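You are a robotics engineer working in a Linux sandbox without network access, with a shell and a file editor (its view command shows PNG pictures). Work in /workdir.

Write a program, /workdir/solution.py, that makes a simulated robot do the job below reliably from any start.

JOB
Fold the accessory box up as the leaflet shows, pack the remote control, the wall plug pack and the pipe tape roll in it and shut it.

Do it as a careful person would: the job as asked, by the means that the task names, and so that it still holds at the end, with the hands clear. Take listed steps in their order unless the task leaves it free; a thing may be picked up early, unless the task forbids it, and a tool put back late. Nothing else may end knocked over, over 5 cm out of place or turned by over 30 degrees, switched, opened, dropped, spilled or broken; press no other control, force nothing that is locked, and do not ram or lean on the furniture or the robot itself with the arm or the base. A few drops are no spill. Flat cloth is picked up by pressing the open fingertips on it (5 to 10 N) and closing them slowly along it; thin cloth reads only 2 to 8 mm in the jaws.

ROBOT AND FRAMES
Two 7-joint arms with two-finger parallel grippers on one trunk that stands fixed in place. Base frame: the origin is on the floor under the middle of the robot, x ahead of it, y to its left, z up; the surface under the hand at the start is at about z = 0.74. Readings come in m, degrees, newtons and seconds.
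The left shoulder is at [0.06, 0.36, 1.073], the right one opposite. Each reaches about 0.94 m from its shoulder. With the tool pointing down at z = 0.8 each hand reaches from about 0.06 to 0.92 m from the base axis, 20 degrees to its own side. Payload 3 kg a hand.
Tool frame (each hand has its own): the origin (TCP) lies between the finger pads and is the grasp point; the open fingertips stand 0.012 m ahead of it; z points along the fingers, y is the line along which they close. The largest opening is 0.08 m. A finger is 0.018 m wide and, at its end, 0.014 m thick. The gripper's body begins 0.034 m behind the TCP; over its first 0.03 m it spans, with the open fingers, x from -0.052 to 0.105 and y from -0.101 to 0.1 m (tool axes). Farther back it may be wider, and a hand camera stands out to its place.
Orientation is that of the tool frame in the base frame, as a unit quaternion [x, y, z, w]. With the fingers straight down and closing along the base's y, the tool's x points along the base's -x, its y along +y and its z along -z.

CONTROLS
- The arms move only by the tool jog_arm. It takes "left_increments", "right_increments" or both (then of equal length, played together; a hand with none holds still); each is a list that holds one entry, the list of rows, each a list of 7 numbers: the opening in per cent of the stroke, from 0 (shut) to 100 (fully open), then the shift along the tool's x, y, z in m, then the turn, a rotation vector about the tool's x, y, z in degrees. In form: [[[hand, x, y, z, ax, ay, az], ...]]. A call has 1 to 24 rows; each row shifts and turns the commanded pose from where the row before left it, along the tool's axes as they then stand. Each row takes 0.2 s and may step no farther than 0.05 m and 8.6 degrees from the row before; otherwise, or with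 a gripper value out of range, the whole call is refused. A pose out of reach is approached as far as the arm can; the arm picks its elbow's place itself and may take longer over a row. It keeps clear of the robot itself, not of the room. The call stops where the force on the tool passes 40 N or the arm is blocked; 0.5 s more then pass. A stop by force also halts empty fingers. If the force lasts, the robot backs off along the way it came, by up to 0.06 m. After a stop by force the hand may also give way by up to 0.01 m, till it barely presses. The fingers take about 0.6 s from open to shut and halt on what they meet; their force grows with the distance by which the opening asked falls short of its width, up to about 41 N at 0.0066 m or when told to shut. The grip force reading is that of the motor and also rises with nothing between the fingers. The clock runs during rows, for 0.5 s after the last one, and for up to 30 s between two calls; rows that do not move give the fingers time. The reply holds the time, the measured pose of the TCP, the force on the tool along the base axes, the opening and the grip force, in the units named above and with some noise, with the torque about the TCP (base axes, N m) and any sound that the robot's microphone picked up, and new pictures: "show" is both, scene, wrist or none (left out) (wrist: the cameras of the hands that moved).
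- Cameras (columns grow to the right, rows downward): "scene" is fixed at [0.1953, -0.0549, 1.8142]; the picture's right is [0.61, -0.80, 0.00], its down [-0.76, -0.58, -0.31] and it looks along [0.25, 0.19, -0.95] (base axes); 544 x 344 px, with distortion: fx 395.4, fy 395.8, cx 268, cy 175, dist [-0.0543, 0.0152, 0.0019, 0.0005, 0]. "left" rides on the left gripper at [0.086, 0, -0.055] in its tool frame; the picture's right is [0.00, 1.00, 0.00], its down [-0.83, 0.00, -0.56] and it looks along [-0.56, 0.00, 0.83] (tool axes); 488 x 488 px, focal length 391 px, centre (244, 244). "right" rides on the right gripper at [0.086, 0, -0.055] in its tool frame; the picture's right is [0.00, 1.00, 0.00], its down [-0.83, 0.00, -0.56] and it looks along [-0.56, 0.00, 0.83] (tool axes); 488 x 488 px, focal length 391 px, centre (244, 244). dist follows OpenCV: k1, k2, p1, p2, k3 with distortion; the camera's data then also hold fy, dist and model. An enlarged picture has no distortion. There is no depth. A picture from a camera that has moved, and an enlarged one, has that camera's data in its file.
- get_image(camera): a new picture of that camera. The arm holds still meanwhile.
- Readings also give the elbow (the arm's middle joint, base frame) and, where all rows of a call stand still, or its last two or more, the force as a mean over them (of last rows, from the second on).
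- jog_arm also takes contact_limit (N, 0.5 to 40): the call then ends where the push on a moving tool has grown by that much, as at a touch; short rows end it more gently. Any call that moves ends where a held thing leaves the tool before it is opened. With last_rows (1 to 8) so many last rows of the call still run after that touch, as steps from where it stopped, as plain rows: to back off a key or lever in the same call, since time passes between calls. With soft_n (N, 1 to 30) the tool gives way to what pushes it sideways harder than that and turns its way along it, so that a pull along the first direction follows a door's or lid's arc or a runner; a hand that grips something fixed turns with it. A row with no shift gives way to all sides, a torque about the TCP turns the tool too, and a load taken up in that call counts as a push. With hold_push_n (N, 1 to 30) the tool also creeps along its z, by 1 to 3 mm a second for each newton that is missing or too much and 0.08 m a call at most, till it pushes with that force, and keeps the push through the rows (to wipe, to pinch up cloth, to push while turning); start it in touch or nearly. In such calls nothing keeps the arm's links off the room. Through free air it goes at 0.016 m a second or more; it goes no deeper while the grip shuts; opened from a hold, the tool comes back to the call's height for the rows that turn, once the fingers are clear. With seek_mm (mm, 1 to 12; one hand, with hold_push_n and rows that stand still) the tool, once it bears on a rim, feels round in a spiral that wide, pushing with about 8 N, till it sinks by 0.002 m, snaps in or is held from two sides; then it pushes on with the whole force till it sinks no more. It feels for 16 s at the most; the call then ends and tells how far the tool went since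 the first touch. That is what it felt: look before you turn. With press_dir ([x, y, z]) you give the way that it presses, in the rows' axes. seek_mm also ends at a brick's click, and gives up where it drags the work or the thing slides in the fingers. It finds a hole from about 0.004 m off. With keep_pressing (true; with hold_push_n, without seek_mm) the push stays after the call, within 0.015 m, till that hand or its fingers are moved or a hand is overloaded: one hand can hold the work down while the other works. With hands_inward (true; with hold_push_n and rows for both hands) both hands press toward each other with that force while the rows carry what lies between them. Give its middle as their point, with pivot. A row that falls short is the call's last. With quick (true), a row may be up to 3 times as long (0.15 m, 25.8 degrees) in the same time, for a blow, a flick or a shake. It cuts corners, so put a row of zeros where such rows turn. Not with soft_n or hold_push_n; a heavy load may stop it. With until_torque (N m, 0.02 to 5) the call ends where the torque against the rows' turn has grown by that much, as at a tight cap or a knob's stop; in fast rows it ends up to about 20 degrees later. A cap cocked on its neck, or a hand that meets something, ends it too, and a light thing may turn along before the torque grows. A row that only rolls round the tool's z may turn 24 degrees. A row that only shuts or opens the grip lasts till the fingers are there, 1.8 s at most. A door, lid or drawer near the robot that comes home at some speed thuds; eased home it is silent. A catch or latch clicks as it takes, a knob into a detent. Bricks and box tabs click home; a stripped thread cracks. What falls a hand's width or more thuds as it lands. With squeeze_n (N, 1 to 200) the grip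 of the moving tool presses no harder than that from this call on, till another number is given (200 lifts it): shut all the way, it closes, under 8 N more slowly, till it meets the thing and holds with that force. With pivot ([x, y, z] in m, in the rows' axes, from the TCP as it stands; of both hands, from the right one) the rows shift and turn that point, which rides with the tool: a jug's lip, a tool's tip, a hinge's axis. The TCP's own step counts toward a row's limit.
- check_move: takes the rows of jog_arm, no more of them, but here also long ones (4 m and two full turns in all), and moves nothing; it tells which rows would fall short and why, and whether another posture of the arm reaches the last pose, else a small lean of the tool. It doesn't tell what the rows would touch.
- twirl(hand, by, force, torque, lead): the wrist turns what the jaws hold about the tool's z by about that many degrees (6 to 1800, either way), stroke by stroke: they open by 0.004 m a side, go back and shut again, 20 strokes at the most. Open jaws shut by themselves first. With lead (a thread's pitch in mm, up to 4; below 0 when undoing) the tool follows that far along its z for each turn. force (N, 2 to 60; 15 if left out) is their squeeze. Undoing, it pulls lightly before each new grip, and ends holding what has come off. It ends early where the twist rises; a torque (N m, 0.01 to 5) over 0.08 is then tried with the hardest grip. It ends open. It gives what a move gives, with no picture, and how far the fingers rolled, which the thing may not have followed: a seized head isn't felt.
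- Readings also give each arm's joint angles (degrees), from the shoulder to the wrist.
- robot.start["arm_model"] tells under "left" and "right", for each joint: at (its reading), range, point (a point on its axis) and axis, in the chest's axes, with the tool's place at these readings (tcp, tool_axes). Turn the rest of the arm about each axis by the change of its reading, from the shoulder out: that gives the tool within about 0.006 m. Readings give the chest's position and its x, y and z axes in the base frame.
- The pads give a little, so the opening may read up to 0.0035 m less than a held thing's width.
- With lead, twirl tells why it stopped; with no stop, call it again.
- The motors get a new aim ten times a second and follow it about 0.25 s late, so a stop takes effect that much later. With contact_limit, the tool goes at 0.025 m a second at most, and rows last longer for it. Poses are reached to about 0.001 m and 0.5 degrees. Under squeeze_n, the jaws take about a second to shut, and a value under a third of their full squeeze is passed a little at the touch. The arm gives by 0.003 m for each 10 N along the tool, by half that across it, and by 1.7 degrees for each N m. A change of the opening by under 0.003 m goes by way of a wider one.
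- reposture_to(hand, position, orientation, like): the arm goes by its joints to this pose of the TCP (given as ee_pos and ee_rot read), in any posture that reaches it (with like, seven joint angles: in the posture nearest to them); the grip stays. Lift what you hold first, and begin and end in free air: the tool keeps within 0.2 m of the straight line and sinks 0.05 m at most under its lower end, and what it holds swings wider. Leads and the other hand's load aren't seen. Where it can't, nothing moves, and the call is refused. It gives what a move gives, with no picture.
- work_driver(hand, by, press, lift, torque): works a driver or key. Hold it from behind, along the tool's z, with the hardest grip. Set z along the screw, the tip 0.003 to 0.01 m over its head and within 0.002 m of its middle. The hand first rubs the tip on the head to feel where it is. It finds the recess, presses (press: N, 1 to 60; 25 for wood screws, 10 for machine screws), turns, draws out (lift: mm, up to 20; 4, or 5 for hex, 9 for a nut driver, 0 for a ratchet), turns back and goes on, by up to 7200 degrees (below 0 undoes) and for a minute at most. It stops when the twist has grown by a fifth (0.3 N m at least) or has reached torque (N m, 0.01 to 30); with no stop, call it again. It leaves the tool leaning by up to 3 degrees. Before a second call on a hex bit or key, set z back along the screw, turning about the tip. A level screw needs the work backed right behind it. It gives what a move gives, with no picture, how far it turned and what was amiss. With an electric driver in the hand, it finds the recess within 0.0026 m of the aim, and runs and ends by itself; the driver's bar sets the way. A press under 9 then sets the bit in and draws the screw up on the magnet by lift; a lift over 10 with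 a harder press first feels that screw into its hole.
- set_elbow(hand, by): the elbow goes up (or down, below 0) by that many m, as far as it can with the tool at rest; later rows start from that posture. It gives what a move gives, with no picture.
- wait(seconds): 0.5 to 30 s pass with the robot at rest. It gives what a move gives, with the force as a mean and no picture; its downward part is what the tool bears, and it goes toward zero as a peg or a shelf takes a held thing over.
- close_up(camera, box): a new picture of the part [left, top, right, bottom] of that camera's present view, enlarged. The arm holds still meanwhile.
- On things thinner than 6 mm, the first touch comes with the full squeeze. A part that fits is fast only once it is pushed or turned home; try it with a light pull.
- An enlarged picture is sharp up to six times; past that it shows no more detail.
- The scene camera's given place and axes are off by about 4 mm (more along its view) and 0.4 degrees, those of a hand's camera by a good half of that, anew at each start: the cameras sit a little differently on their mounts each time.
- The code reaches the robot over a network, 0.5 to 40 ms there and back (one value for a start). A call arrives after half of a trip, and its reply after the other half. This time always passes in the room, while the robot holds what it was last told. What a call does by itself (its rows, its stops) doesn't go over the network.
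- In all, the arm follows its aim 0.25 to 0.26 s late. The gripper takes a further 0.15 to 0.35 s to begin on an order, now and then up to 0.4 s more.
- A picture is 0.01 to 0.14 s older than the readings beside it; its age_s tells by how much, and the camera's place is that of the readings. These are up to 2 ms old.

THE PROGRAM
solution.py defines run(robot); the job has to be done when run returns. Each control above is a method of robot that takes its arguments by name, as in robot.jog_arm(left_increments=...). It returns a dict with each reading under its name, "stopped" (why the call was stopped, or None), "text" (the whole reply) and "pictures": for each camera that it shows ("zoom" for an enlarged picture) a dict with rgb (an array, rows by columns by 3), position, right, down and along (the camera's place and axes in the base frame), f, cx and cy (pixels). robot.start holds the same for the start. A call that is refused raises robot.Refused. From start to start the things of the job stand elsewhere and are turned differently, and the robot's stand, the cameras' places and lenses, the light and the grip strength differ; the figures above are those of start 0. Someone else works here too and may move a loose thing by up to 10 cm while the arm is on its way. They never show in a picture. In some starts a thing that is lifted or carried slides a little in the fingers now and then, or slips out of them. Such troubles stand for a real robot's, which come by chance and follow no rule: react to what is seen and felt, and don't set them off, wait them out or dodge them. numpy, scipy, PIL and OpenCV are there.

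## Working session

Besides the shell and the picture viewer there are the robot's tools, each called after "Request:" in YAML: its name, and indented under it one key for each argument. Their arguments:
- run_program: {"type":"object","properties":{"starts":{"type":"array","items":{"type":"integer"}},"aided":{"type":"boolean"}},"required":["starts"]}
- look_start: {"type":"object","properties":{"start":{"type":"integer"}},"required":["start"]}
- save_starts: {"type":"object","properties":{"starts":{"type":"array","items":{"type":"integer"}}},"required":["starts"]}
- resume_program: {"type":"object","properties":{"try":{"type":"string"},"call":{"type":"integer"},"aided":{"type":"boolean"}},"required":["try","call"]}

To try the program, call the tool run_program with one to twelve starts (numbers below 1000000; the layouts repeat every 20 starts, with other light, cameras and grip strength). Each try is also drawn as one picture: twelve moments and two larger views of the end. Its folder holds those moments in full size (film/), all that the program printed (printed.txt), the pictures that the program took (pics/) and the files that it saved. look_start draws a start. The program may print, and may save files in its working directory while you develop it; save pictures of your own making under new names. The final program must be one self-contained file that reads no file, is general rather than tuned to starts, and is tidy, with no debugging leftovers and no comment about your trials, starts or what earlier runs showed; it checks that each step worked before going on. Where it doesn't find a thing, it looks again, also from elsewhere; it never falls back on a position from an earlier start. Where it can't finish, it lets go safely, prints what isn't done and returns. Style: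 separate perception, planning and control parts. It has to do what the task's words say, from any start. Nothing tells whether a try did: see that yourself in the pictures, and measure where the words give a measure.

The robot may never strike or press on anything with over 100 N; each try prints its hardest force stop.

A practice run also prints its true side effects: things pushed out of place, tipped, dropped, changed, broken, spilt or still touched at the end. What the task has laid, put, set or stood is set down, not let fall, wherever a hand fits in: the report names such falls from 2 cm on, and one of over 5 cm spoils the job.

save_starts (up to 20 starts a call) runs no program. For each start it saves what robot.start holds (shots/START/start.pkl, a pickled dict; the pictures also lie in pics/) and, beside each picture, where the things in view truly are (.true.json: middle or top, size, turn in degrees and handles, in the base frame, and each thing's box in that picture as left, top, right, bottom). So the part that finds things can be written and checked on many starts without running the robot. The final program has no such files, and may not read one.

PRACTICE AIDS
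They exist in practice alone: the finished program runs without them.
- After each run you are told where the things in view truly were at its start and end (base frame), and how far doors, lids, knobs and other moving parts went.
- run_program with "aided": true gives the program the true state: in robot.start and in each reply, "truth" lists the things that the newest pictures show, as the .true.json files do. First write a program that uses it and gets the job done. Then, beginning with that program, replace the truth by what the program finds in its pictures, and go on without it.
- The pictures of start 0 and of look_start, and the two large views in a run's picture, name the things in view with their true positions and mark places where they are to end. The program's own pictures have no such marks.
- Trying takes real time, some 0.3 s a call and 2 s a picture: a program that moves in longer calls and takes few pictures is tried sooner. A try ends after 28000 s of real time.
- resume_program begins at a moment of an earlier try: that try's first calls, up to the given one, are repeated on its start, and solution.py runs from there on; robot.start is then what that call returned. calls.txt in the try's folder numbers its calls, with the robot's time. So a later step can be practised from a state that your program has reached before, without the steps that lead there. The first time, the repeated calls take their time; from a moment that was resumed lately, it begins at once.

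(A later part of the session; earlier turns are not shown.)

```bash
cd /workdir/dev; ls; cat mk.sh; wc -l src/*; cat src/40_control.py
```

```text
all1.py
arms.py
crops.py
e1.py
e10.py
e11.py
e12.py
e13.py
e14.py
e15.py
e16.py
e17.py
e2.py
e3.py
e4.py
e5.py
e6.py
e7.py
e8.py
e9.py
ev.py
ev2.py
ev3.py
ev4.py
ev5.py
fake.py
kin.py
last.sh
layouts.py
lg.sh
lib0.py
looks.py
mk.sh
mont.py
opt.py
pics
post.py
rect.py
sol_046_logbuild.py
src
src_039
src_041
src_042
src_043
src_044
src_045
src_046
src_047
src_047b
src_048
st.py
t.py
t2.py
x.py
x_drop.py
x_drop2.py
x_inject.py
#!/bin/bash
# mk.sh stub|eyes|final [extra]
cd /workdir/dev/src
case $1 in
stub) cat 10_geometry.py 20_truth.py 30_plan.py 40_control.py 50_fold.py 90_dev.py $2 > /workdir/solution.py;;
eyes) cat 10_geometry.py 20_truth.py 25_eyes.py 30_plan.py 40_control.py 50_fold.py 90_dev.py $2 > /workdir/solution.py;;
final) cat 10_geometry.py 25_eyes.py 30_plan.py 40_control.py 50_fold.py > /workdir/solution.py;;
esac
  158 src/10_geometry.py
   35 src/20_truth.py
  342 src/25_eyes.py
  403 src/30_plan.py
  236 src/40_control.py
  754 src/50_fold.py
  127 src/90_dev.py
 2055 total
# ======================================================================================================
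# Control
# ======================================================================================================

ROW_TIME = 0.2
ROWS_PER_CALL = 24
YIELD = 0.45            # mm that a hand gives for each newton
ELBOW_ROOM = 0.21       # an elbow that is nearer the robot's middle than this (m) is in the other arm's way
FAST, STEADY, SLOW, CREEP = 220.0, 80.0, 25.0, 4.5


class Stopped(Failed):
    """A move ended before its last pose."""


class Slipped(Stopped):
    """A move ended because the jaws lost what they had."""


def solve_joints(model, chest, pose, seed):
    """Joint angles near the seed at which an arm has its tool at the pose; all in degrees."""
    points, axes = np.array(model['point']) + chest, np.array(model['axis'])
    low, high = (np.array(model['range']) + (3, -3)).T
    joints = np.array(seed, float)
    for _ in range(100):
        rotation, offset, lines = np.eye(3), np.zeros(3), []
        for point, axis, angle in zip(points, axes, joints - model['at']):
            lines.append((rotation @ point + offset, rotation @ axis))
            step = Rotation.from_rotvec(axis * angle, degrees=True).as_matrix()
            rotation, offset = rotation @ step, offset + rotation @ (point - step @ point)
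        tcp = rotation @ (model['tcp'] + chest) + offset
        askew = Rotation.from_matrix(pose.axes @ (rotation @ np.transpose(model['tool_axes'])).T).as_rotvec()
        error = np.r_[pose.position - tcp, 0.3 * askew]
        if np.linalg.norm(error) < 3e-4:
            break
        jacobian = np.array([np.r_[np.cross(axis, tcp - point), 0.3 * axis] for point, axis in lines]).T
        change = np.degrees(jacobian.T @ np.linalg.solve(jacobian @ jacobian.T + 1e-4 * np.eye(6), error))
        joints = np.clip(joints + change * min(1.0, 17.0 / np.abs(change).max()), low, high)
    return joints


class Arms:
    """Moves both hands through aims that are given in a frame, and keeps the newest readings."""

    def __init__(self, robot):
        self.robot = robot
        self.reply = robot.start
        self.models = robot.start['arm_model']
        self.chest = np.array(robot.start['chest position'])
        self.command = {side: self.measured(side) for side in HAND}
        self.trail = {side: [self.command[side]] for side in HAND}
        self.clicked = False

    def measured(self, side):
        name = HAND[side]
        return Pose(np.array(self.reply[name + '_ee_pos']),
                    Rotation.from_quat(self.reply[name + '_ee_rot']).as_matrix(), self.width(side))

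    def width(self, side):
        return 1000 * self.reply[HAND[side] + '_gripper_width']

    def force(self, side, frame):
        """The force on the tool along the frame's axes."""
        name = HAND[side]
        return np.array(self.reply.get(name + '_mean force', self.reply[name + '_ft_force'])) @ frame.axes

    def tip(self, side, frame):
        return frame.aim(self.measured(side)).tip

    def aim(self, side, frame):
        return frame.aim(self.command[side])

    def shoulder(self, side):
        return self.chest + self.models[HAND[side]]['point'][1]

    def elbow_offset(self, side):
        """How far (m) an elbow is out to its own side of the robot."""
        return side * self.reply[HAND[side] + '_elbow'][1]

    def slack(self, frame, side, aims, seed):
        """How many degrees the elbow could still bend at the tightest of the aims."""
        model = self.models[HAND[side]]
        return model['range'][3][1] - max(solve_joints(model, self.chest, frame.pose(aim), seed)[3] for aim in aims)

    def move(self, frame, paths, speed=FAST, turn_rate=42.0, **options):
        """Plays the paths (an aim or a list of aims for each side) together; speed is in mm/s."""
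        paths = {side: [frame.pose(aim) for aim in ([path] if isinstance(path, Aim) else path)]
                 for side, path in paths.items()}
        track = self._interpolate(paths, speed * ROW_TIME / 1000, turn_rate * ROW_TIME)
        for first in range(0, len(track), ROWS_PER_CALL):
            rows = {side: [] for side in paths}
            for poses in track[first:first + ROWS_PER_CALL]:
                for side, pose in poses.items():
                    rows[side].append(self._row(self.command[side], pose))
                    self.trail[side].append(pose)
                    self.command[side] = pose
            self._call('jog_arm', **{HAND[side] + '_increments': [rows[side]] for side in rows}, **options)
            self._check([side for side in paths if np.any(np.abs(np.array(rows[side])[:, 1:]) > 1e-9)], speed)

    def insist(self, frame, side, path, speed=FAST, **options):
        """A move of jaws that work on springy card, which may come and go between them."""
        for _ in range(3):
            try:
                return self.move(frame, {side: path}, speed, **options)
            except Slipped:
                path = path if isinstance(path, Aim) else path[-1]
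        return self.move(frame, {side: path}, speed, **options)

    def touch(self, frame, side, path, speed, limit):
        """Moves till the hand meets something, and tells whether it did."""
        try:
            self.move(frame, {side: path}, speed, contact_limit=limit)
        except Slipped:
            raise
        except Stopped:
            if not self.reply['stopped']:
                raise
            return True
        return False

    def shift(self, frame, side, by, speed=SLOW, pause=0):
        """Shifts a hand; over a pause of so many rows the force on it is read as a mean."""
        self.insist(frame, side, [moved(self.aim(side, frame), *by)] * (1 + pause), speed)

    def settle(self, frame, side, tip, speed=SLOW):
        """Takes out what a free hand's fingertips are off the given place."""
        self.shift(frame, side, np.asarray(tip, float) - self.tip(side, frame), speed)

    def bear(self, frame, side, wanted, within=3.0, speed=10.0, until_click=False):
        """Shifts a hand that is in touch till the force on it is the wanted one."""
        for _ in range(5):
            missing = np.asarray(wanted, float) - self.force(side, frame)
            if np.linalg.norm(missing) < within or until_click and self.clicked:
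                return
            self.shift(frame, side, np.clip(-0.75 * YIELD * missing, -8, 8), speed, pause=3)

    def unload(self, frame, side, rise, speed=15.0):
        """Lets a hand give way to the force on it and rise a little."""
        self.shift(frame, side, self.force(side, frame) * YIELD + (0, 0, rise), speed)

    def jaws(self, side, opening, rows=3):
        self.insist(ROOM, side, [self.aim(side, ROOM)._replace(opening=opening)] * rows)

    def reposture(self, frame, side, aim, seed):
        pose = frame.pose(aim)
        like = solve_joints(self.models[HAND[side]], self.chest, pose, seed)
        self._call('reposture_to', hand=HAND[side], position=pose.position.tolist(), like=like.tolist(),
                   orientation=Rotation.from_matrix(pose.axes).as_quat().tolist())
        self.command[side] = pose._replace(opening=self.command[side].opening)
        self.trail[side] = [self.command[side]]
        self._check([side])

    def back_out(self, side, height):
        """Takes a hand back along the way it came, never downward, till its fingertips are above the height."""
        way = [ROOM.aim(self.measured(side))._replace(opening=None)]
        for aim in self._way_back(side):
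            if way[-1].tip[2] > 1000 * height:
                break
            way.append(moved(aim, w=max(0.0, way[-1].tip[2] - aim.tip[2])))
        way.append(moved(way[-1], w=max(0.0, 1000 * height - way[-1].tip[2])))
        self.insist(ROOM, side, way, STEADY)

    def rest(self, seconds=0.5):
        self._call('wait', seconds=seconds)

    def pictures(self):
        """The reply that holds a picture of each camera, taken with both hands at rest."""
        self.move(ROOM, {side: [self.aim(side, ROOM)] * 2 for side in HAND}, show='both')
        return self.reply

    def _way_back(self, side):
        """The aims that a hand has passed, from where it stands backward."""
        here = self.measured(side).position
        for pose in reversed(self.trail[side]):
            if np.linalg.norm(pose.position - here) > 0.008:
                here = pose.position
                yield ROOM.aim(pose)._replace(opening=None)

    def _call(self, control, **arguments):
        try:
            self.reply = getattr(self.robot, control)(**arguments)
        except self.robot.Refused as refusal:
            raise Failed(f'the robot refused a move: {refusal}') from refusal
        self.clicked = self.clicked or 'click' in self.reply['text']

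    def _check(self, sides, speed=0.0):
        """Raises Stopped where the call was stopped or a hand settles farther off than its load and speed explain."""
        if self.reply['stopped']:
            self._accept(HAND)
            raise (Slipped if 'left the tool' in self.reply['stopped'] else Stopped)(self.reply['stopped'])
        if not all(self._arrived(side, 2.5) for side in sides):
            self.rest()
        short = [side for side in sides if not self._arrived(side, 5 + speed / 50)]
        if short:
            self._accept(short)
            raise Stopped(f'the {HAND[short[0]]} hand fell short of its aim')

    def _arrived(self, side, within):
        now, command = self.measured(side), self.command[side]
        off = 1000 * np.linalg.norm(now.position - command.position)
        askew = np.degrees(Rotation.from_matrix(now.axes.T @ command.axes).magnitude())
        return off < within + 0.7 * np.linalg.norm(self.reply[HAND[side] + '_ft_force']) and askew < 4.0

    def _accept(self, sides):
        """Takes the measured poses for the commanded ones, as the robot does after a stop; the trails end there."""
        for side in sides:
            now = self.command[side] = self.measured(side)._replace(opening=self.command[side].opening)
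            gaps = [np.linalg.norm(pose.position - now.position) + 0.05 * np.linalg.norm(pose.axes - now.axes)
                    for pose in self.trail[side][-ROWS_PER_CALL - 1:]]
            self.trail[side][int(np.argmin(gaps)) - len(gaps):] = [now]

    def _interpolate(self, paths, stride, swing):
        last = {side: self.command[side] for side in paths}
        track = []
        for index in range(max(map(len, paths.values()))):
            goals = {side: path[min(index, len(path) - 1)] for side, path in paths.items()}
            turns = {side: Rotation.from_matrix(last[side].axes.T @ goal.axes).as_rotvec()
                     for side, goal in goals.items()}
            length = max(max(np.linalg.norm(goal.position - last[side].position) / stride,
                             np.degrees(np.linalg.norm(turns[side])) / swing) for side, goal in goals.items())
            count = max(1, int(np.ceil(length - 1e-6)))
            for share in np.arange(1, count + 1) / count:
                track.append({side: Pose(last[side].position + share * (goal.position - last[side].position),
                                         last[side].axes @ Rotation.from_rotvec(share * turns[side]).as_matrix(),
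                                         last[side].opening if goal.opening is None else goal.opening)
                              for side, goal in goals.items()})
            last = track[-1]
        return track

    @staticmethod
    def _row(before, after):
        shift = before.axes.T @ (after.position - before.position)
        swing = Rotation.from_matrix(before.axes.T @ after.axes).as_rotvec(degrees=True)
        return [float(np.clip(100 * after.opening / FULL_OPENING, 0, 100)), *shift.tolist(), *swing.tolist()]
```

```bash
cd /workdir/dev; sed -n 1,420p src/50_fold.py
```

```text
# ======================================================================================================
# The job
# ======================================================================================================

Load = namedtuple('Load', 'name grasp level')       # level is the frame in which the grasp is meant


class Job:
    """The steps of the job, with what is known of the box and the accessories."""

    def __init__(self, robot):
        self.arms = Arms(robot)
        self.eyes = Eyes()
        self.box = TABLE
        self.folds = dict.fromkeys(PANELS, 0.0)
        self.spots = {}                             # of the accessories
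        self.far_limit = 0.0                        # up to this x the table is known to be free
        self.place = None                           # where the box is folded
        self.felt_table = False
        self.holder, self.hold_at = None, HOLD_AT   # the hand on the front wall
        self.first_side = None
        self.load = None

    # -- helpers ---------------------------------------------------------------------------------------

    def go(self, paths, speed=FAST, **options):
        self.arms.move(self.box, paths, speed, **options)

    def jump(self, side, aim, posture):
        self.arms.reposture(self.box, side, aim, posture)

    def freer_side(self, preferred, aims, posture):
        """The preferred hand, unless the aims lie too near its shoulder."""
        return max((preferred, -preferred),
                   key=lambda side: min(8.0, self.arms.slack(self.box, side, aims(side), posture)))

    def is_folded(self, panel, fold):
        return fold.least <= self.folds[panel] <= fold.most

    def is_locked(self, side):
        """A side wall stays upright only with its tabs in their slots."""
        return self.is_folded(f'{HAND[side]} outer wall', SIDE_WALL)

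    def note_side_wall(self, side, angles):
        self.folds.update({f'{HAND[side]} {part}': angle for part, angle in angles.items()})

    # -- getting over trouble --------------------------------------------------------------------------

    def attempt(self, step, tries=6):
        """Runs a step; where it fails, the hands back out, the box is measured anew and the step is run again."""
        for count in range(1, tries + 1):
            try:
                if count > 1:
                    self.withdraw()
                    self.look_again()
                return step()
            except Failed:
                if count == tries:
                    raise

    def withdraw(self):
        """Frees each hand but the one that still holds the box, which sets the box down."""
        arms = self.arms
        if self.holder and not self.has_card(self.holder):
            self.give_up_hold()
        if self.load and not self.has_item(self.load.grasp):
            self.load = None
        for side in HAND:
            if self.load and side == self.load.grasp.side:
                arms.back_out(side, self.box.origin[2] + 0.09)
                self.lay_aside()
            elif side != self.holder:
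                arms.unload(self.box, side, 1, CREEP)
                if arms.width(side) > arms.command[side].opening + 1:
                    arms.jaws(side, min(FULL_OPENING, arms.width(side) + 20))
                arms.back_out(side, self.box.origin[2] + (CLEAR - 10) / 1000)
        if self.holder:
            self.set_down()
            if arms.elbow_offset(self.holder) < ELBOW_ROOM:
                self.give_up_hold()

    def give_up_hold(self):
        side, self.holder = self.holder, None
        self.lift_off(side)

    def lift_off(self, side):
        """Takes a hand straight up off a wall, with its jaws so wide open that the wall springs free."""
        self.arms.jaws(side, FULL_OPENING)
        self.arms.shift(self.box, side, (0, 0, max(0.0, CLEAR - self.arms.tip(side, self.box)[2])), 50)

    def let_go(self):
        """Leaves everything standing on the table, with the hands clear of it."""
        for step in (self.withdraw, self.release, self.go_to_lookouts):
            try:
                step()
            except Failed as trouble:
                print(f'While letting go: {trouble}.')

    # -- looking ---------------------------------------------------------------------------------------

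    def go_to_lookout(self, side, place=LOOKOUTS[0]):
        between, aim = Frame((self.box.origin + TABLE.origin) / 2), lookout(side, place)
        if np.linalg.norm(self.arms.tip(side, between) - aim.tip) > 40:
            self.arms.reposture(between, side, aim, upright_posture(90))
        if self.arms.width(side) < FULL_OPENING - 5:
            self.arms.jaws(side, FULL_OPENING, rows=1)

    def go_to_lookouts(self, place=LOOKOUTS[0]):
        for side in HAND:
            if side != self.holder:
                self.go_to_lookout(side, place)

    def look_over_table(self, v):
        for side in HAND:
            self.arms.reposture(TABLE, side, overview(side, v), upright_posture(0))
        self.arms.move(TABLE, {side: overview(side, v) for side in HAND})
        return self.arms.pictures()

    def survey(self):
        """Finds the blank and the accessories from two places for each hand; gives the pictures."""
        free = ['front wall'] if self.felt_table else []
        for v in OVERVIEWS:
            replies = [self.look_over_table(v)]
            self.go_to_lookouts()
            replies.append(self.arms.pictures())
            try:
                self.box, self.folds = self.eyes.find_box(replies, self.box, self.folds, free)
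                break
            except Unseen:
                if v == OVERVIEWS[-1]:
                    raise
        if not self.felt_table:
            self.box = self.eyes.calibrate(replies, self.box, self.folds, 2.0)
        self.far_limit = max(self.far_limit, self.box.to_world(BLANK_CORNERS)[:, 0].max())
        self.place = work_place(self.box, self.far_limit)
        for name in ITEMS:
            self.spots[name] = self.eyes.find_item(replies, name, self.box) or self.seek(name)
        return replies

    def seek(self, name):
        """Looks for an accessory all over the table."""
        for v in OVERVIEWS:
            spot = self.eyes.find_item([self.look_over_table(v)], name, self.box)
            self.go_to_lookouts()
            if spot:
                return spot
        raise Unseen(f'the {name} is not seen')

    def look(self, free=()):
        """Measures where the box is and how the free panels stand; gives how far the box was off."""
        free = [name for name in PANELS if name in free]
        seen, self.folds = self.eyes.find_box([self.arms.pictures()], self.box, self.folds, free)
        off = self.box.distance(seen)
        if self.holder:
            aside = self.box.to_local(seen.origin)[1]
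            self.box = self.box.shifted(v=aside)
            self.hold_at -= self.holder * aside
        else:
            self.box = seen
        return off

    def look_from_above(self, *free):
        wide_open = 'tuck' in free and self.is_folded('lid', LID_BACK)
        for place in (OVER_TUCK, *LOOKOUTS) if wide_open else LOOKOUTS:
            self.go_to_lookouts(place)
            try:
                return self.look(free)
            except Unseen:
                if place == LOOKOUTS[-1]:
                    raise

    def verify(self, wanted, *disturbed):
        """Looks whether panels are folded as wanted, and measures those that may have moved along."""
        before = self.folds
        self.folds = {**before, **{name: fold.rest for name, fold in wanted.items()}}
        try:
            self.look_from_above(*wanted, *disturbed)
        except Failed:
            self.folds = before
            raise
        for name, fold in wanted.items():
            if not self.is_folded(name, fold):
                raise Failed(f'the {name} stands at {self.folds[name]:.0f} degrees')

    def look_again(self):
        """Measures every large panel that is free to have moved."""
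        if self.felt_table:
            loose = [f'{HAND[side]} {part} wall' for side in HAND if not self.is_locked(side)
                     for part in ('outer', 'inner')]
            self.look_from_above('back wall', 'lid', 'tuck', *loose, *([] if self.holder else ['front wall']))

    # -- front wall ------------------------------------------------------------------------------------

    def fold_front_wall(self):
        if not self.is_folded('front wall', FRONT_WALL):
            self.raise_front_wall()
        self.hold(self.freer_side(facing_side(self.box), lambda hand: [over_front_wall(hand, -80, HOLD_AT, 110)],
                                  HOLDING_POSTURE))
        self.first_side = -self.holder

    def raise_front_wall(self):
        surveyed = self.survey()
        for name in ITEMS:
            self.clear_away(name)
        side = self.freer_side(facing_side(self.box),
                               lambda hand: [at_front_edge(hand, 30), before_front_wall(hand, 120)], NEAR_POSTURE)
        self.jump(-side, moved(pinning_base(-side, 200), -8, -side * 180), PINNING_POSTURE)
        self.jump(side, moved(at_front_edge(side, 100), u=48), NEAR_POSTURE)
        self.hover_over_blank(side)
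        if not self.felt_table:
            self.feel_table(side)
            self.eyes.calibrate(surveyed, self.box, self.folds, 0.3)
        if self.folds['front wall'] < 18:
            self.pry_front_wall(side)
        else:
            self.go({side: [at_front_edge(side, 70), at_front_edge(side, 8)], -side: pinning_base(-side, 12)}, STEADY)
            self.pin(-side, (5, 0, 25))
        self.push_front_wall(side)
        self.verify({'front wall': FRONT_WALL})

    def hover_over_blank(self, side):
        self.go({side: moved(at_front_edge(side, 70), u=38), -side: pinning_base(-side, 60)})
        if self.look() > 8:
            raise Failed('the blank was moved')

    def feel_table(self, side):
        over = moved(at_front_edge(side, 9), u=53)
        self.go({side: over}, STEADY)
        if not self.arms.touch(self.box, side, moved(over, w=-12), CREEP, 3):
            raise Failed('no card is felt under the hand')
        rise = self.arms.tip(side, self.box)[2] - CARD - FINGER_CORNER
        self.hover_over_blank(side)
        self.box = self.box.shifted(w=rise)
        self.place = Frame((*self.place.origin[:2], self.box.origin[2]))
        self.felt_table = True

    def pin(self, side, force):
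        """Sets fingertips that hover 3 mm over the card down on it and loads them."""
        self.arms.shift(self.box, side, (0, 0, -4.5), CREEP)
        self.arms.bear(self.box, side, force)
        if self.arms.force(side, self.box)[2] < 0.7 * force[2]:
            raise Failed(f'the {HAND[side]} hand finds no hold on the card')

    def pry_front_wall(self, side, push=17.0):
        """A finger presses on the wall's cut edge and lifts it by friction, while the other hand pins the base."""
        arms, first = self.arms, max(0.0, self.folds['front wall'])
        edge, low = front_edge(first)[0], max(1.0, front_edge(first)[2] - 6)
        self.go({side: [at_front_edge(side, 30), at_front_edge(side, low + 4)], -side: pinning_base(-side, 12)}, STEADY)
        arms.settle(self.box, side, (edge - 12.5, side * LIFT_AT, low + 1), 10)
        arms.settle(self.box, side, (edge - 7, side * LIFT_AT, low), CREEP)
        self.pin(-side, (7, 0, 25))
        for _ in range(8):
            felt = -arms.force(side, self.box)[0]
            if felt > push - 1:
                break
            arms.shift(self.box, side, (np.clip((push - felt) * YIELD, 0.3, 2 if felt < 3 else 4), 0, 0),
                       2 if felt < 3 else 5, pause=3)
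        self.box = self.box.shifted(u=arms.tip(side, self.box)[0] + HALF_FINGER - edge)
        angles = [first] + [angle for angle in (8, 14, 20, 28, 37, 46, 54) if angle > first + 3]
        for reached, angle in zip(angles, angles[1:]):
            inward = heading(-reached)
            missing = push + arms.force(side, self.box) @ inward
            arms.shift(self.box, side, front_edge(angle) - front_edge(reached) + inward * np.clip(0.4 * missing, -2, 2),
                       10, pause=3)
            if -arms.force(side, self.box)[0] < 1.5:
                raise Failed('the front wall slipped off the finger')
        arms.bear(self.box, -side, (5, 0, 23), speed=CREEP)
        arms.unload(self.box, side, 0, 3)
        self.go({side: [at_front_edge(side, 50), at_front_edge(side, 10)]}, 50)

    def push_front_wall(self, side):
        self.go({side: [before_front_wall(side, angle) for angle in steps(20, 120, 5)]}, 35)
        self.arms.rest(3.5)
        self.go({side: [before_front_wall(side, 100), moved(at_front_edge(side, 50), u=26)]}, 50)
        self.arms.unload(self.box, -side, 3)
        self.go({side: moved(at_front_edge(side, 95), u=33), -side: moved(pinning_base(-side, 160), 12, -side * 150)})

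    # -- holding the box -------------------------------------------------------------------------------

    def tipping(self, pitch):
        return tipping(self.holder, self.hold_at, pitch)

    def has_card(self, side):
        return 1.2 < self.arms.width(side) < 4.5

    def check_hold(self, side, part):
        for _ in range(3):
            if self.arms.width(side) > CARD + 1:
                self.arms.jaws(side, 0, rows=4)
        if not self.has_card(side):
            raise Failed(f'the {HAND[side]} hand does not have the {part} in its jaws')

    def hold(self, side):
        """Sees to it that this hand, and no other, holds the front wall."""
        if side == self.holder:
            return
        at = HOLD_INSIDE_WING if self.folds[f'{HAND[side]} wing'] > 45 else HOLD_AT
        if self.holder or any(map(self.is_locked, HAND)):
            self.grip_upright_wall(side, at)
        else:
            self.grip_leaning_wall(side, at)
        self.check_hold(side, 'front wall')
        self.release()
        self.holder, self.hold_at = side, at
        self.folds['front wall'] = 89.0

    def grip_leaning_wall(self, side, at):
        """The jaws close on the front wall, which still leans out, and set it upright."""
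        def astride(share, opening):
            aim = moved(holding(side, at), u=(0.4 * sink - 45) * cos(angle) * share, w=-sink * min(1.0, 1.5 * share))
            return aim._replace(opening=opening)
        angle = self.folds['front wall']
        sink = np.interp(angle, (42, 60), (20, 0))          # the flatter the wall, the lower the jaws must take it
        gap = CARD + (34 + 0.8 * sink) * abs(cos(angle))
        self.jump(side, moved(astride(1, None), w=100), HOLDING_POSTURE)
        self.go({side: moved(astride(1, gap + 30), w=60)}, STEADY)
        self.lower_over_wall(side, astride(1, None))
        self.arms.jaws(side, gap + 3, rows=2)
        self.arms.insist(self.box, side, [astride(share, gap * share) for share in (0.75, 0.5, 0.25, 0, 0, 0, 0)])

    def grip_upright_wall(self, side, at):
        self.jump(side, over_front_wall(side, -95, 170, 150), HOLDING_POSTURE)
        self.go({side: [over_front_wall(side, -95, at, 110, 36), over_front_wall(side, -HALF_DEPTH, at, 85)]})
        self.lower_over_wall(side, holding(side, at))
        self.arms.jaws(side, 0, rows=6)

    def lower_over_wall(self, side, aim):
        """Lowers open jaws astride the front wall; a box that nobody holds is first checked to be in its place."""
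        if not self.holder and self.look() > 10:
            raise Failed('the box was moved')
        self.go({side: aim}, STEADY)

    def release(self):
        side, self.holder = self.holder, None
        if side:
            self.arms.jaws(side, 36)
            way = (-HALF_DEPTH, self.hold_at, 73), (-100, self.hold_at, 85), (-100, 170, 130)
            self.go({side: [over_front_wall(side, *tip) for tip in way]})

    def set_down(self):
        self.go({self.holder: lowering(self.holder, self.hold_at, self.arms.aim(self.holder, self.box))}, 60)

    def drag(self, goal):
        """Slides the box over the table by its front wall."""
        self.box = goal
        self.go({self.holder: self.tipping(0)}, STEADY, turn_rate=20)

    def make_room(self, depth, most=50.0):
        """Draws the box nearer if less than that many mm of table are known to be free beyond its middle."""
        self.drag(self.place.shifted(u=-np.clip(depth - 1000 * (self.far_limit - self.place.origin[0]), 0, most)))

    # -- back wall -------------------------------------------------------------------------------------

    def fold_back_wall(self):
        self.hold(-self.first_side)
        if not self.is_folded('back wall', BACK_WALL):
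            self.swing_base_over()
        self.drag(self.place)
        self.verify({'back wall': BACK_WALL}, 'lid')

    def swing_base_over(self):
        """The other hand pins the back wall while the base is swung up and over about its crease."""
        arms, side, at = self.arms, self.holder, self.hold_at
        first = self.folds['back wall'] * (self.folds['back wall'] > 8)
        self.drag(swinging_place(self.place, self.far_limit))
        self.go({side: [swung(side, at, angle) for angle in steps(0, first, 5)]}, 60)
        self.jump(-side, pinning_back(-side, 150, 160, 200), upright_posture(180))
        self.go({-side: pinning_back(-side, 114, 80, 60)})
        self.go({-side: pinning_back(-side, 114, 80, 11.5)}, STEADY)
        self.pin(-side, (0, 0, 16))
        self.go({side: [swung(side, at, angle) for angle in steps(first, 100, 5)]}, 60)
        arms.unload(self.box, -side, 3)
        self.go({-side: [pinning_back(-side, *tip) for tip in ((150, 80, 40), (185, 200, 130), (170, 330, 210))]})
        self.go({side: [swung(side, at, angle) for angle in steps(100, 128, 4)]}, 50)
        reached = 128
        while reached < 152 and np.linalg.norm(arms.force(side, self.box)) < 22:
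            self.go({side: [swung(side, at, reached + 4), swung(side, at, reached + 8)]}, 30)
            reached += 8
        arms.rest(6)
        self.go({side: [swung_back(side, at, angle) for angle in steps(reached, 20, 6)]}, STEADY)
        self.box = self.box.shifted(u=-DRAWN)
        self.set_down()
        self.check_hold(side, 'front wall')

    # -- ears ------------------------------------------------------------------------------------------

    def fold_ears(self, side):
        front, back = f'{HAND[side]} front ear', f'{HAND[side]} back ear'
        self.hold(-side)
        if not self.is_folded(front, EAR):
            self.fold_front_ear(side)
        if not self.is_folded(back, EAR):
            self.fold_back_ear(side)
        self.verify({front: EAR, back: EAR}, 'back wall', 'lid')

    def fold_front_ear(self, side, final=163.0):
        self.jump(side, moved(at_front_ear(side, -12), w=114), NEAR_POSTURE)
        self.go({side: [moved(at_front_ear(side, -12), w=74), at_front_ear(side, -12)]})
        self.go({side: [at_front_ear(side, angle) for angle in steps(-12, final, 10)]}, 50)
        self.arms.rest(3.5)
        way_back = [at_front_ear(side, angle) for angle in steps(final, 70, 20)]
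        self.go({side: way_back + [moved(way_back[-1], w=64)]}, STEADY)

    def fold_back_ear(self, side, final=160.0, pitch=8.0):
        slope = self.folds['back wall'] - pitch
        self.make_room(250, 22)
        self.jump(side, moved(at_back_ear(side, -20, slope), v=side * 90, w=45), SIDEWAYS_POSTURE)
        self.go({side: at_back_ear(side, -20, slope), -side: self.tipping(pitch)})
        self.go({side: [at_back_ear(side, angle, slope) for angle in steps(-20, final, 8)]}, 50)
        self.arms.rest(3.5)
        self.go({side: [at_back_ear(side, 110, slope), peg(side, (12, side * 128, 50), attitude(side, away=-5)),
                        peg(side, (0, side * 180, 120), attitude(side))]}, STEADY)
        self.set_down()
        self.drag(self.place)

    # -- side walls ------------------------------------------------------------------------------------

    def fold_side_wall(self, side):
        self.hold(-side)
        if not self.is_locked(side):
```

```bash
cd /workdir/dev; sed -n 420,760p src/50_fold.py
```

```text
        if not self.is_locked(side):
            self.lock_side_wall(side)
        self.note_side_wall(side, LOCKED_SIDE)
        self.verify({f'{HAND[side]} outer wall': SIDE_WALL, 'back wall': UPRIGHT_WALL}, 'lid')

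    def lock_side_wall(self, side):
        if self.folds[f'{HAND[side]} wall top'] < CURLED_SIDE['wall top']:
            self.raise_side_flap(side)
            way = rolling_straight_flap(side)
        else:
            self.reach_for_curled_flap(side)
            way = rolling_curled_flap(side)
        self.note_side_wall(side, CURLED_SIDE)
        try:
            self.roll_inner_wall(side, way)
            self.press_tabs_home(side)
        except Failed:
            self.lift_off(side)
            raise
        self.arms.jaws(side, 26)
        self.go({side: [astride_side_wall(side, 90), moved(astride_side_wall(side, CLEAR), v=side * 70)]})
        self.go({-side: self.tipping(0)}, 20)

    def raise_side_flap(self, side):
        """The box is tipped so that a finger gets under the flap, and is set down on that finger."""
        def lift(last):
            self.go({side: [under_side_flap(side, angle) for angle in steps(17.5, last, 4)]}, 60)
        beside = beside_box(side, -47, 256, 30)
        self.jump(side, beside_box(side, -47, 270, 130), RAISING_POSTURE)
        self.go({side: beside, -side: [self.tipping(pitch) for pitch in steps(0, 40, 8)]}, 2 * STEADY)
        self.go({side: under_side_flap(side, 17.5)}, STEADY)
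        self.set_down()
        self.arms.bear(self.box, -side, (0, 0, 11), within=4)
        if self.folds['back wall'] < 78:
            lift(60)
            way = [beside_box(side, -47, 265, 70), beside_box(side, 0, 255, 150)]
            self.go({side: [under_side_flap(side, 45), under_side_flap(side, 30), *way,
                            behind_wing(side, 60, 190), behind_wing(side, 60)]})
            self.go({side: [behind_wing(side, slope) for slope in steps(60, 99, 8)]}, STEADY)
            self.arms.rest(3)
            self.go({side: [behind_wing(side, 70), behind_wing(side, 70, 190)]}, STEADY)
            self.go({side: [*way[::-1], beside, under_side_flap(side, 17.5)]})
        lift(85)
        self.go({side: [straddling(side, 137, 104, opening, 15) for opening in (14, 28, 42, 56)]})

    def reach_for_curled_flap(self, side):
        start = rolling_curled_flap(side)[0]
        self.jump(side, moved(start, w=80), upright_posture(0))
        self.go({side: start}, STEADY)
        self.arms.bear(self.box, -side, (0, 0, 11), within=4)

    def roll_inner_wall(self, side, way_over):
        """One finger leads the inner wall over and down while the other comes behind the outer wall."""
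        self.go({side: way_over}, 60)
        self.go({side: straddling(side, 56, 56, 56, 15)}, 40)
        self.arms.bear(self.box, -side, (0, 0, 3))
        self.arms.insist(self.box, side, closing_on_side_wall(side), 20)

    def press_tabs_home(self, side):
        self.arms.clicked = False
        for opening in (8.3, 9.0, 8.3, 9.5, 8.0, 9.0):
            try:
                if self.squeeze_side_wall(side):
                    self.press_wall_top(side, opening)
            except Stopped:
                self.arms.insist(self.box, -side, self.tipping(0), 10)
            self.arms.unload(self.box, side, 1, 20)
            if self.arms.clicked:
                return
        raise Failed(f'the tabs of the {HAND[side]} wall did not click')

    def squeeze_side_wall(self, side):
        """Tells whether the jaws could be shut on the doubled wall; rising eases its tabs over the floor."""
        arms = self.arms
        arms.insist(self.box, side, [astride_side_wall(side, 26, opening) for opening in (12, 3, 0, 0, 0)], 20)
        for w in (28, 30, 31, 32, 33, 34):
            if 10 < arms.width(side) < 40:
                arms.insist(self.box, side, [astride_side_wall(side, w, 0)] * 5, 10)
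        if not 7 < arms.width(side) < 40:
            raise Failed(f'the {HAND[side]} inner wall does not hang between the jaws')
        return arms.width(side) < 12

    def press_wall_top(self, side, opening):
        """The jaws keep the tabs over their slots while the palm presses the wall's top down till they click."""
        arms, box = self.arms, self.box
        arms.jaws(side, opening)
        arms.shift(box, side, (0, 0, min(-8.0, 23 - arms.aim(side, box).tip[2])), 6, pause=3)
        for push in (20, 27, 32):
            if not arms.clicked:
                arms.bear(box, side, (0, 0, push), within=4, speed=5, until_click=True)
            if not arms.clicked:
                arms.insist(box, side, [moved(arms.aim(side, box), u) for u in (-2.5, 2.5, 0, 0, 0)], 6)
            if arms.tip(side, box)[2] < 22 and push > 20:
                break

    # -- wings and lid ---------------------------------------------------------------------------------

    def fold_wing(self, side):
        def sweep(angles, speed):
            self.go({side: [at_wing(side, angle) for angle in angles],
                     -side: [self.tipping(wing_pitch(angle)) for angle in angles]}, speed)
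        self.hold(-side)
        self.jump(side, moved(at_wing(side, -20), v=side * 90), SIDEWAYS_POSTURE)
        self.go({side: at_wing(side, -20)})
        sweep(steps(-20, 180, 8), 50)
        self.arms.rest(2)
        sweep(steps(180, 75, 15), STEADY)
        self.go({side: peg(side, (0, side * 190, 160), attitude(side)), -side: self.tipping(0)})
        self.verify({f'{HAND[side]} wing': WING}, 'lid')

    def open_lid(self):
        if not (self.is_folded('lid', LID_BACK) and self.is_folded('tuck', TUCK_BENT)):
            self.bend_lid_back(self.first_side)
        if self.holder:
            self.drag(self.place)
            self.release()
        self.verify({'lid': LID_BACK, 'tuck': TUCK_BENT})

    def bend_lid_back(self, side, last=-8.0):
        """Bends the lid back by its tuck flap, which folds the flap too."""
        def tuck(lid):
            return np.interp(lid, (last, first), (last + 100, first + self.folds['tuck']))
        first = LID_UP - 7 + min(0.0, self.folds['lid'] + 7)
        self.hold(-side)
        self.make_room(300)
        above = on_tuck(side, first, tuck(first), 85)._replace(opening=FULL_OPENING)
        self.jump(side, moved(above, v=side * 100), HOLDING_POSTURE)
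        self.go({side: [above, on_tuck(side, first, tuck(first))]})
        self.arms.jaws(side, 0, rows=6)
        self.check_hold(side, 'tuck flap')
        self.go({side: [on_tuck(side, lid, tuck(lid)) for lid in steps(first, last, 6)]}, 60)
        self.arms.rest(3.5)
        self.go({side: [on_tuck(side, lid, tuck(last)) for lid in steps(last, LID_WIDE, 8)]}, STEADY)
        self.arms.jaws(side, 40)
        above = on_tuck(side, LID_WIDE, tuck(last), 85)
        self.go({side: [above, moved(above, v=side * 150)]})
        self.folds.update({'lid': LID_BACK.rest, 'tuck': TUCK_BENT.rest})

    # -- accessories -----------------------------------------------------------------------------------

    def best_grasp(self, name, spot, for_packing):
        """The grasp to use, and by how much it is crowded."""
        return min(((grasp, crowding(grasp, spot, self.arms.shoulder(grasp.side), self.far_limit))
                    for grasp in grasps(name, spot, for_packing)), key=lambda choice: choice[1])

    def pick_up(self, name, for_packing):
        """Looks at an accessory from just above and lifts it; where that fails, it is sought anew. Tells which."""
        arms, planned = self.arms, self.spots[name]
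        grasp, _ = self.best_grasp(name, planned, for_packing)
        side, level = grasp.side, Frame(planned.origin)
        self.go_to_lookout(-side)
        arms.reposture(level, side, over_item(grasp, 130), upright_posture(grasp.spin))
        arms.move(level, {side: over_item(grasp, 70, FULL_OPENING)})
        spot = self.eyes.find_item([arms.pictures()], name, planned, 130)
        if spot and spot.distance(planned) < 15 and abs(wrap(spot.yaw - planned.yaw, 180)) < 10:
            level = Frame(spot.origin, wrap(spot.yaw - planned.yaw, 180))
            if self.close_on(Load(name, grasp, level)):
                return True
        arms.jaws(side, FULL_OPENING)
        arms.move(level, {side: over_item(grasp, 130)})
        self.spots[name] = spot or self.seek(name)
        return False

    def close_on(self, load):
        """Grips and lifts an accessory, and tells whether it came along."""
        arms, (name, grasp, level) = self.arms, load
        arms.move(level, {grasp.side: over_item(grasp, 38)})
        if arms.touch(level, grasp.side, over_item(grasp, grip_height(name)), SLOW, 6):
            return False
        arms.jaws(grasp.side, 0, rows=6)
        try:
            for lift, speed in ((14, 40), (30, STEADY)):
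                if self.has_item(grasp):
                    arms.move(level, {grasp.side: over_item(grasp, grip_height(name) + lift)}, speed)
        except Slipped:
            return False
        self.load = load if self.has_item(grasp) else None
        return bool(self.load)

    def has_item(self, grasp):
        return abs(self.arms.width(grasp.side) - grasp.width) < 4

    def lay_aside(self):
        """Lays the carried accessory down far out on its side of the table."""
        arms, (name, grasp, level) = self.arms, self.load
        side, low = grasp.side, grip_height(name)
        spot = parking_spot(self.spots[name], [self.spots[other] for other in self.spots if other != name], self.place,
                            lambda free: self.best_grasp(name, free, True)[1])
        level = Frame(spot.origin, level.yaw)
        arms.move(level, {side: over_item(grasp, arms.tip(side, level)[2])}, 1.5 * STEADY)
        arms.move(level, {side: over_item(grasp, low + 12)}, STEADY)
        arms.touch(level, side, over_item(grasp, low - 1), 6, 3)
        self.load, self.spots[name] = None, spot
        arms.jaws(side, FULL_OPENING)
        arms.move(level, {side: over_item(grasp, 130)})

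    def clear_away(self, name):
        """Lays an accessory aside if it lies where the box is to be folded."""
        for _ in range(6):
            if not in_the_way(name, self.spots[name], self.box, self.place, self.far_limit):
                return
            if self.pick_up(name, False):
                self.lay_aside()
                return
        raise Failed(f'the {name} could not be picked up')

    def pack(self, name):
        """Puts an accessory in the box; one that lies awkwardly or too near the box is first laid elsewhere."""
        self.look_into_box(name)
        for _ in range(10):
            spot = self.spots[name]
            if lies_in(self.box, spot):
                return
            stand = box_stand(spot, self.place)
            self.shift_box(stand)
            if stand is not self.place or self.best_grasp(name, spot, True)[1] > 0:
                if self.pick_up(name, False):
                    self.lay_aside()
            elif self.pick_up(name, True):
                self.put_in_box()
                self.look_into_box(name)
        raise Failed(f'the {name} could not be brought into the box')

    def look_into_box(self, name):
        """Notes where an accessory lies if the pictures that were just taken show it in the box."""
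        spot = self.eyes.find_item([self.arms.reply], name, self.box.shifted(w=CARD), 90)
        if spot and lies_in(self.box, spot):
            self.spots[name] = spot

    def shift_box(self, goal):
        """Drags the open box to the goal, with the hand whose shoulder is the farther from that way."""
        if self.box.distance(goal) > 40:
            self.hold(-side_of(self.box.origin + goal.origin))
            self.drag(goal)
            self.release()
            self.look_from_above()

    def put_in_box(self):
        arms, (name, grasp, _) = self.arms, self.load
        way_over, way_in, way_down, way_out = packing_ways(grasp.side, name)
        self.go({grasp.side: way_over}, 0.7 * FAST)
        if self.look() > 10:
            self.go({grasp.side: way_over[-1]}, STEADY)
        self.go({grasp.side: way_in}, 50)
        arms.touch(self.box, grasp.side, way_down, 15, 5)
        self.load = None
        arms.jaws(grasp.side, grasp.width + 5)
        self.go({grasp.side: way_out}, 1.5 * STEADY)
        self.look_from_above('lid')

    def shake_down(self, side, pitch=40.0):
        """Tips the box so that the remote control slides to the back wall."""
        self.hold(side)
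        self.make_room(280)
        self.go({side: [self.tipping(angle) for angle in steps(0, pitch, 8)]}, 60)
        self.set_down()
        self.drag(self.place)
        self.release()
        self.look_from_above()
        self.look_into_box(REMOTE)
        if not lies_in(self.box, self.spots[REMOTE], least_u=30):
            raise Failed(f'the {REMOTE} does not lie at the back wall')

    # -- shutting --------------------------------------------------------------------------------------

    def bring_lid_forward(self, side):
        if not self.is_folded('lid', LID_FORWARD):
            self.push_lid_over(side)
        self.verify({'lid': LID_FORWARD, 'tuck': TUCK_BENT})

    def push_lid_over(self, side, last=142.0):
        """Pushes the open lid over by its tuck flap, so that it comes to rest leaning forward."""
        first = LID_UP + self.folds['lid']
        upright = max(first, 80.0)
        if first < 70:
            self.hold(-side)
            self.drag(self.place)
        start = astride_tuck(side, first)
        self.jump(side, moved(start, v=side * 100, w=60), HOLDING_POSTURE)
        self.go({side: [moved(start, w=60), start]})
        self.go({side: [behind_tuck(side, slope) for slope in steps(first - 5, upright, 5)]}, 50)
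        self.release()
        self.go_to_lookout(-side)
        self.go({side: [behind_tuck(side, slope) for slope in steps(upright, last, 5)]}, 50)
        self.arms.rest(3)
        self.go({side: [behind_tuck(side, slope, 70) for slope in steps(last, 100, 6)]
                 + [moved(behind_tuck(side, 100, 70), w=60)]}, STEADY)

    def shut_lid(self, side):
        """One hand draws the lid down and backs the box, the other steers the tuck flap behind the front wall."""
        arms, other = self.arms, -side
        waiting = away_from_tuck(other)[-1]
        self.jump(other, waiting, NEAR_POSTURE)
        self.jump(side, moved(claw(side, 85, 30), w=90), HOLDING_POSTURE)
        self.go({side: claw(side, 85), other: waiting})
        self.go({side: [claw(side, gape) for gape in steps(85, 34, 5)]}, 50)
        self.go({other: [before_tuck(other, 32, 50, 30), before_tuck(other, 32, 50, 8)]}, STEADY)
        self.go({other: [before_tuck(other, 32, bend) for bend in steps(50, 114, 5)]}, 30)
        for gape, bend in ((28, 112), (25, 110), (22, 106)):
            self.go({side: claw(side, gape + 2), other: before_tuck(other, gape, bend)}, 15)
        if sum(arms.force(hand, self.box)[2] for hand in HAND) > 12:
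            raise Failed('the tuck flap landed on the front wall')
        arms.shift(self.box, other, (-25, 0, 10), 40)
        self.go({other: away_from_tuck(other)})
        self.go({side: [claw(side, gape, np.interp(gape, (0, 24), (22, 40))) for gape in steps(24, -3, 3)]}, 20)
        arms.rest(4)
        self.go({side: moved(claw(side, 0, 22), w=60)}, STEADY)
        self.verify({'lid': LID_SHUT, 'tuck': TUCK_IN})


def run(robot):
    job = Job(robot)
    tasks = [('folding the front wall', job.fold_front_wall),
             ('folding the back wall', job.fold_back_wall),
             ('folding in the first two ears', lambda: job.fold_ears(-job.first_side)),
             ('folding in the other two ears', lambda: job.fold_ears(job.first_side)),
             ('locking the first side wall', lambda: job.fold_side_wall(job.first_side)),
             ('locking the other side wall', lambda: job.fold_side_wall(-job.first_side)),
             ('folding the first lid wing', lambda: job.fold_wing(-job.first_side)),
             ('folding the other lid wing', lambda: job.fold_wing(job.first_side)),
             ('folding the tuck flap', job.open_lid),
             (f'packing the {REMOTE}', lambda: job.pack(REMOTE)),
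             (f'making room beside the {REMOTE}', lambda: job.shake_down(LEFT)),
             (f'packing the {PLUGS}', lambda: job.pack(PLUGS)),
             (f'packing the {TAPE}', lambda: job.pack(TAPE)),
             ('bringing the lid forward', lambda: job.bring_lid_forward(LEFT)),
             ('shutting the lid', lambda: job.shut_lid(LEFT))]
    for index, (title, task) in enumerate(tasks):
        try:
            job.attempt(task)
        except Failed as trouble:
            job.let_go()
            print(f'Gave up {title}: {trouble}. Not done: {", ".join(title for title, _ in tasks[index:])}.')
            return
    print('The box is folded, packed and shut.')
```

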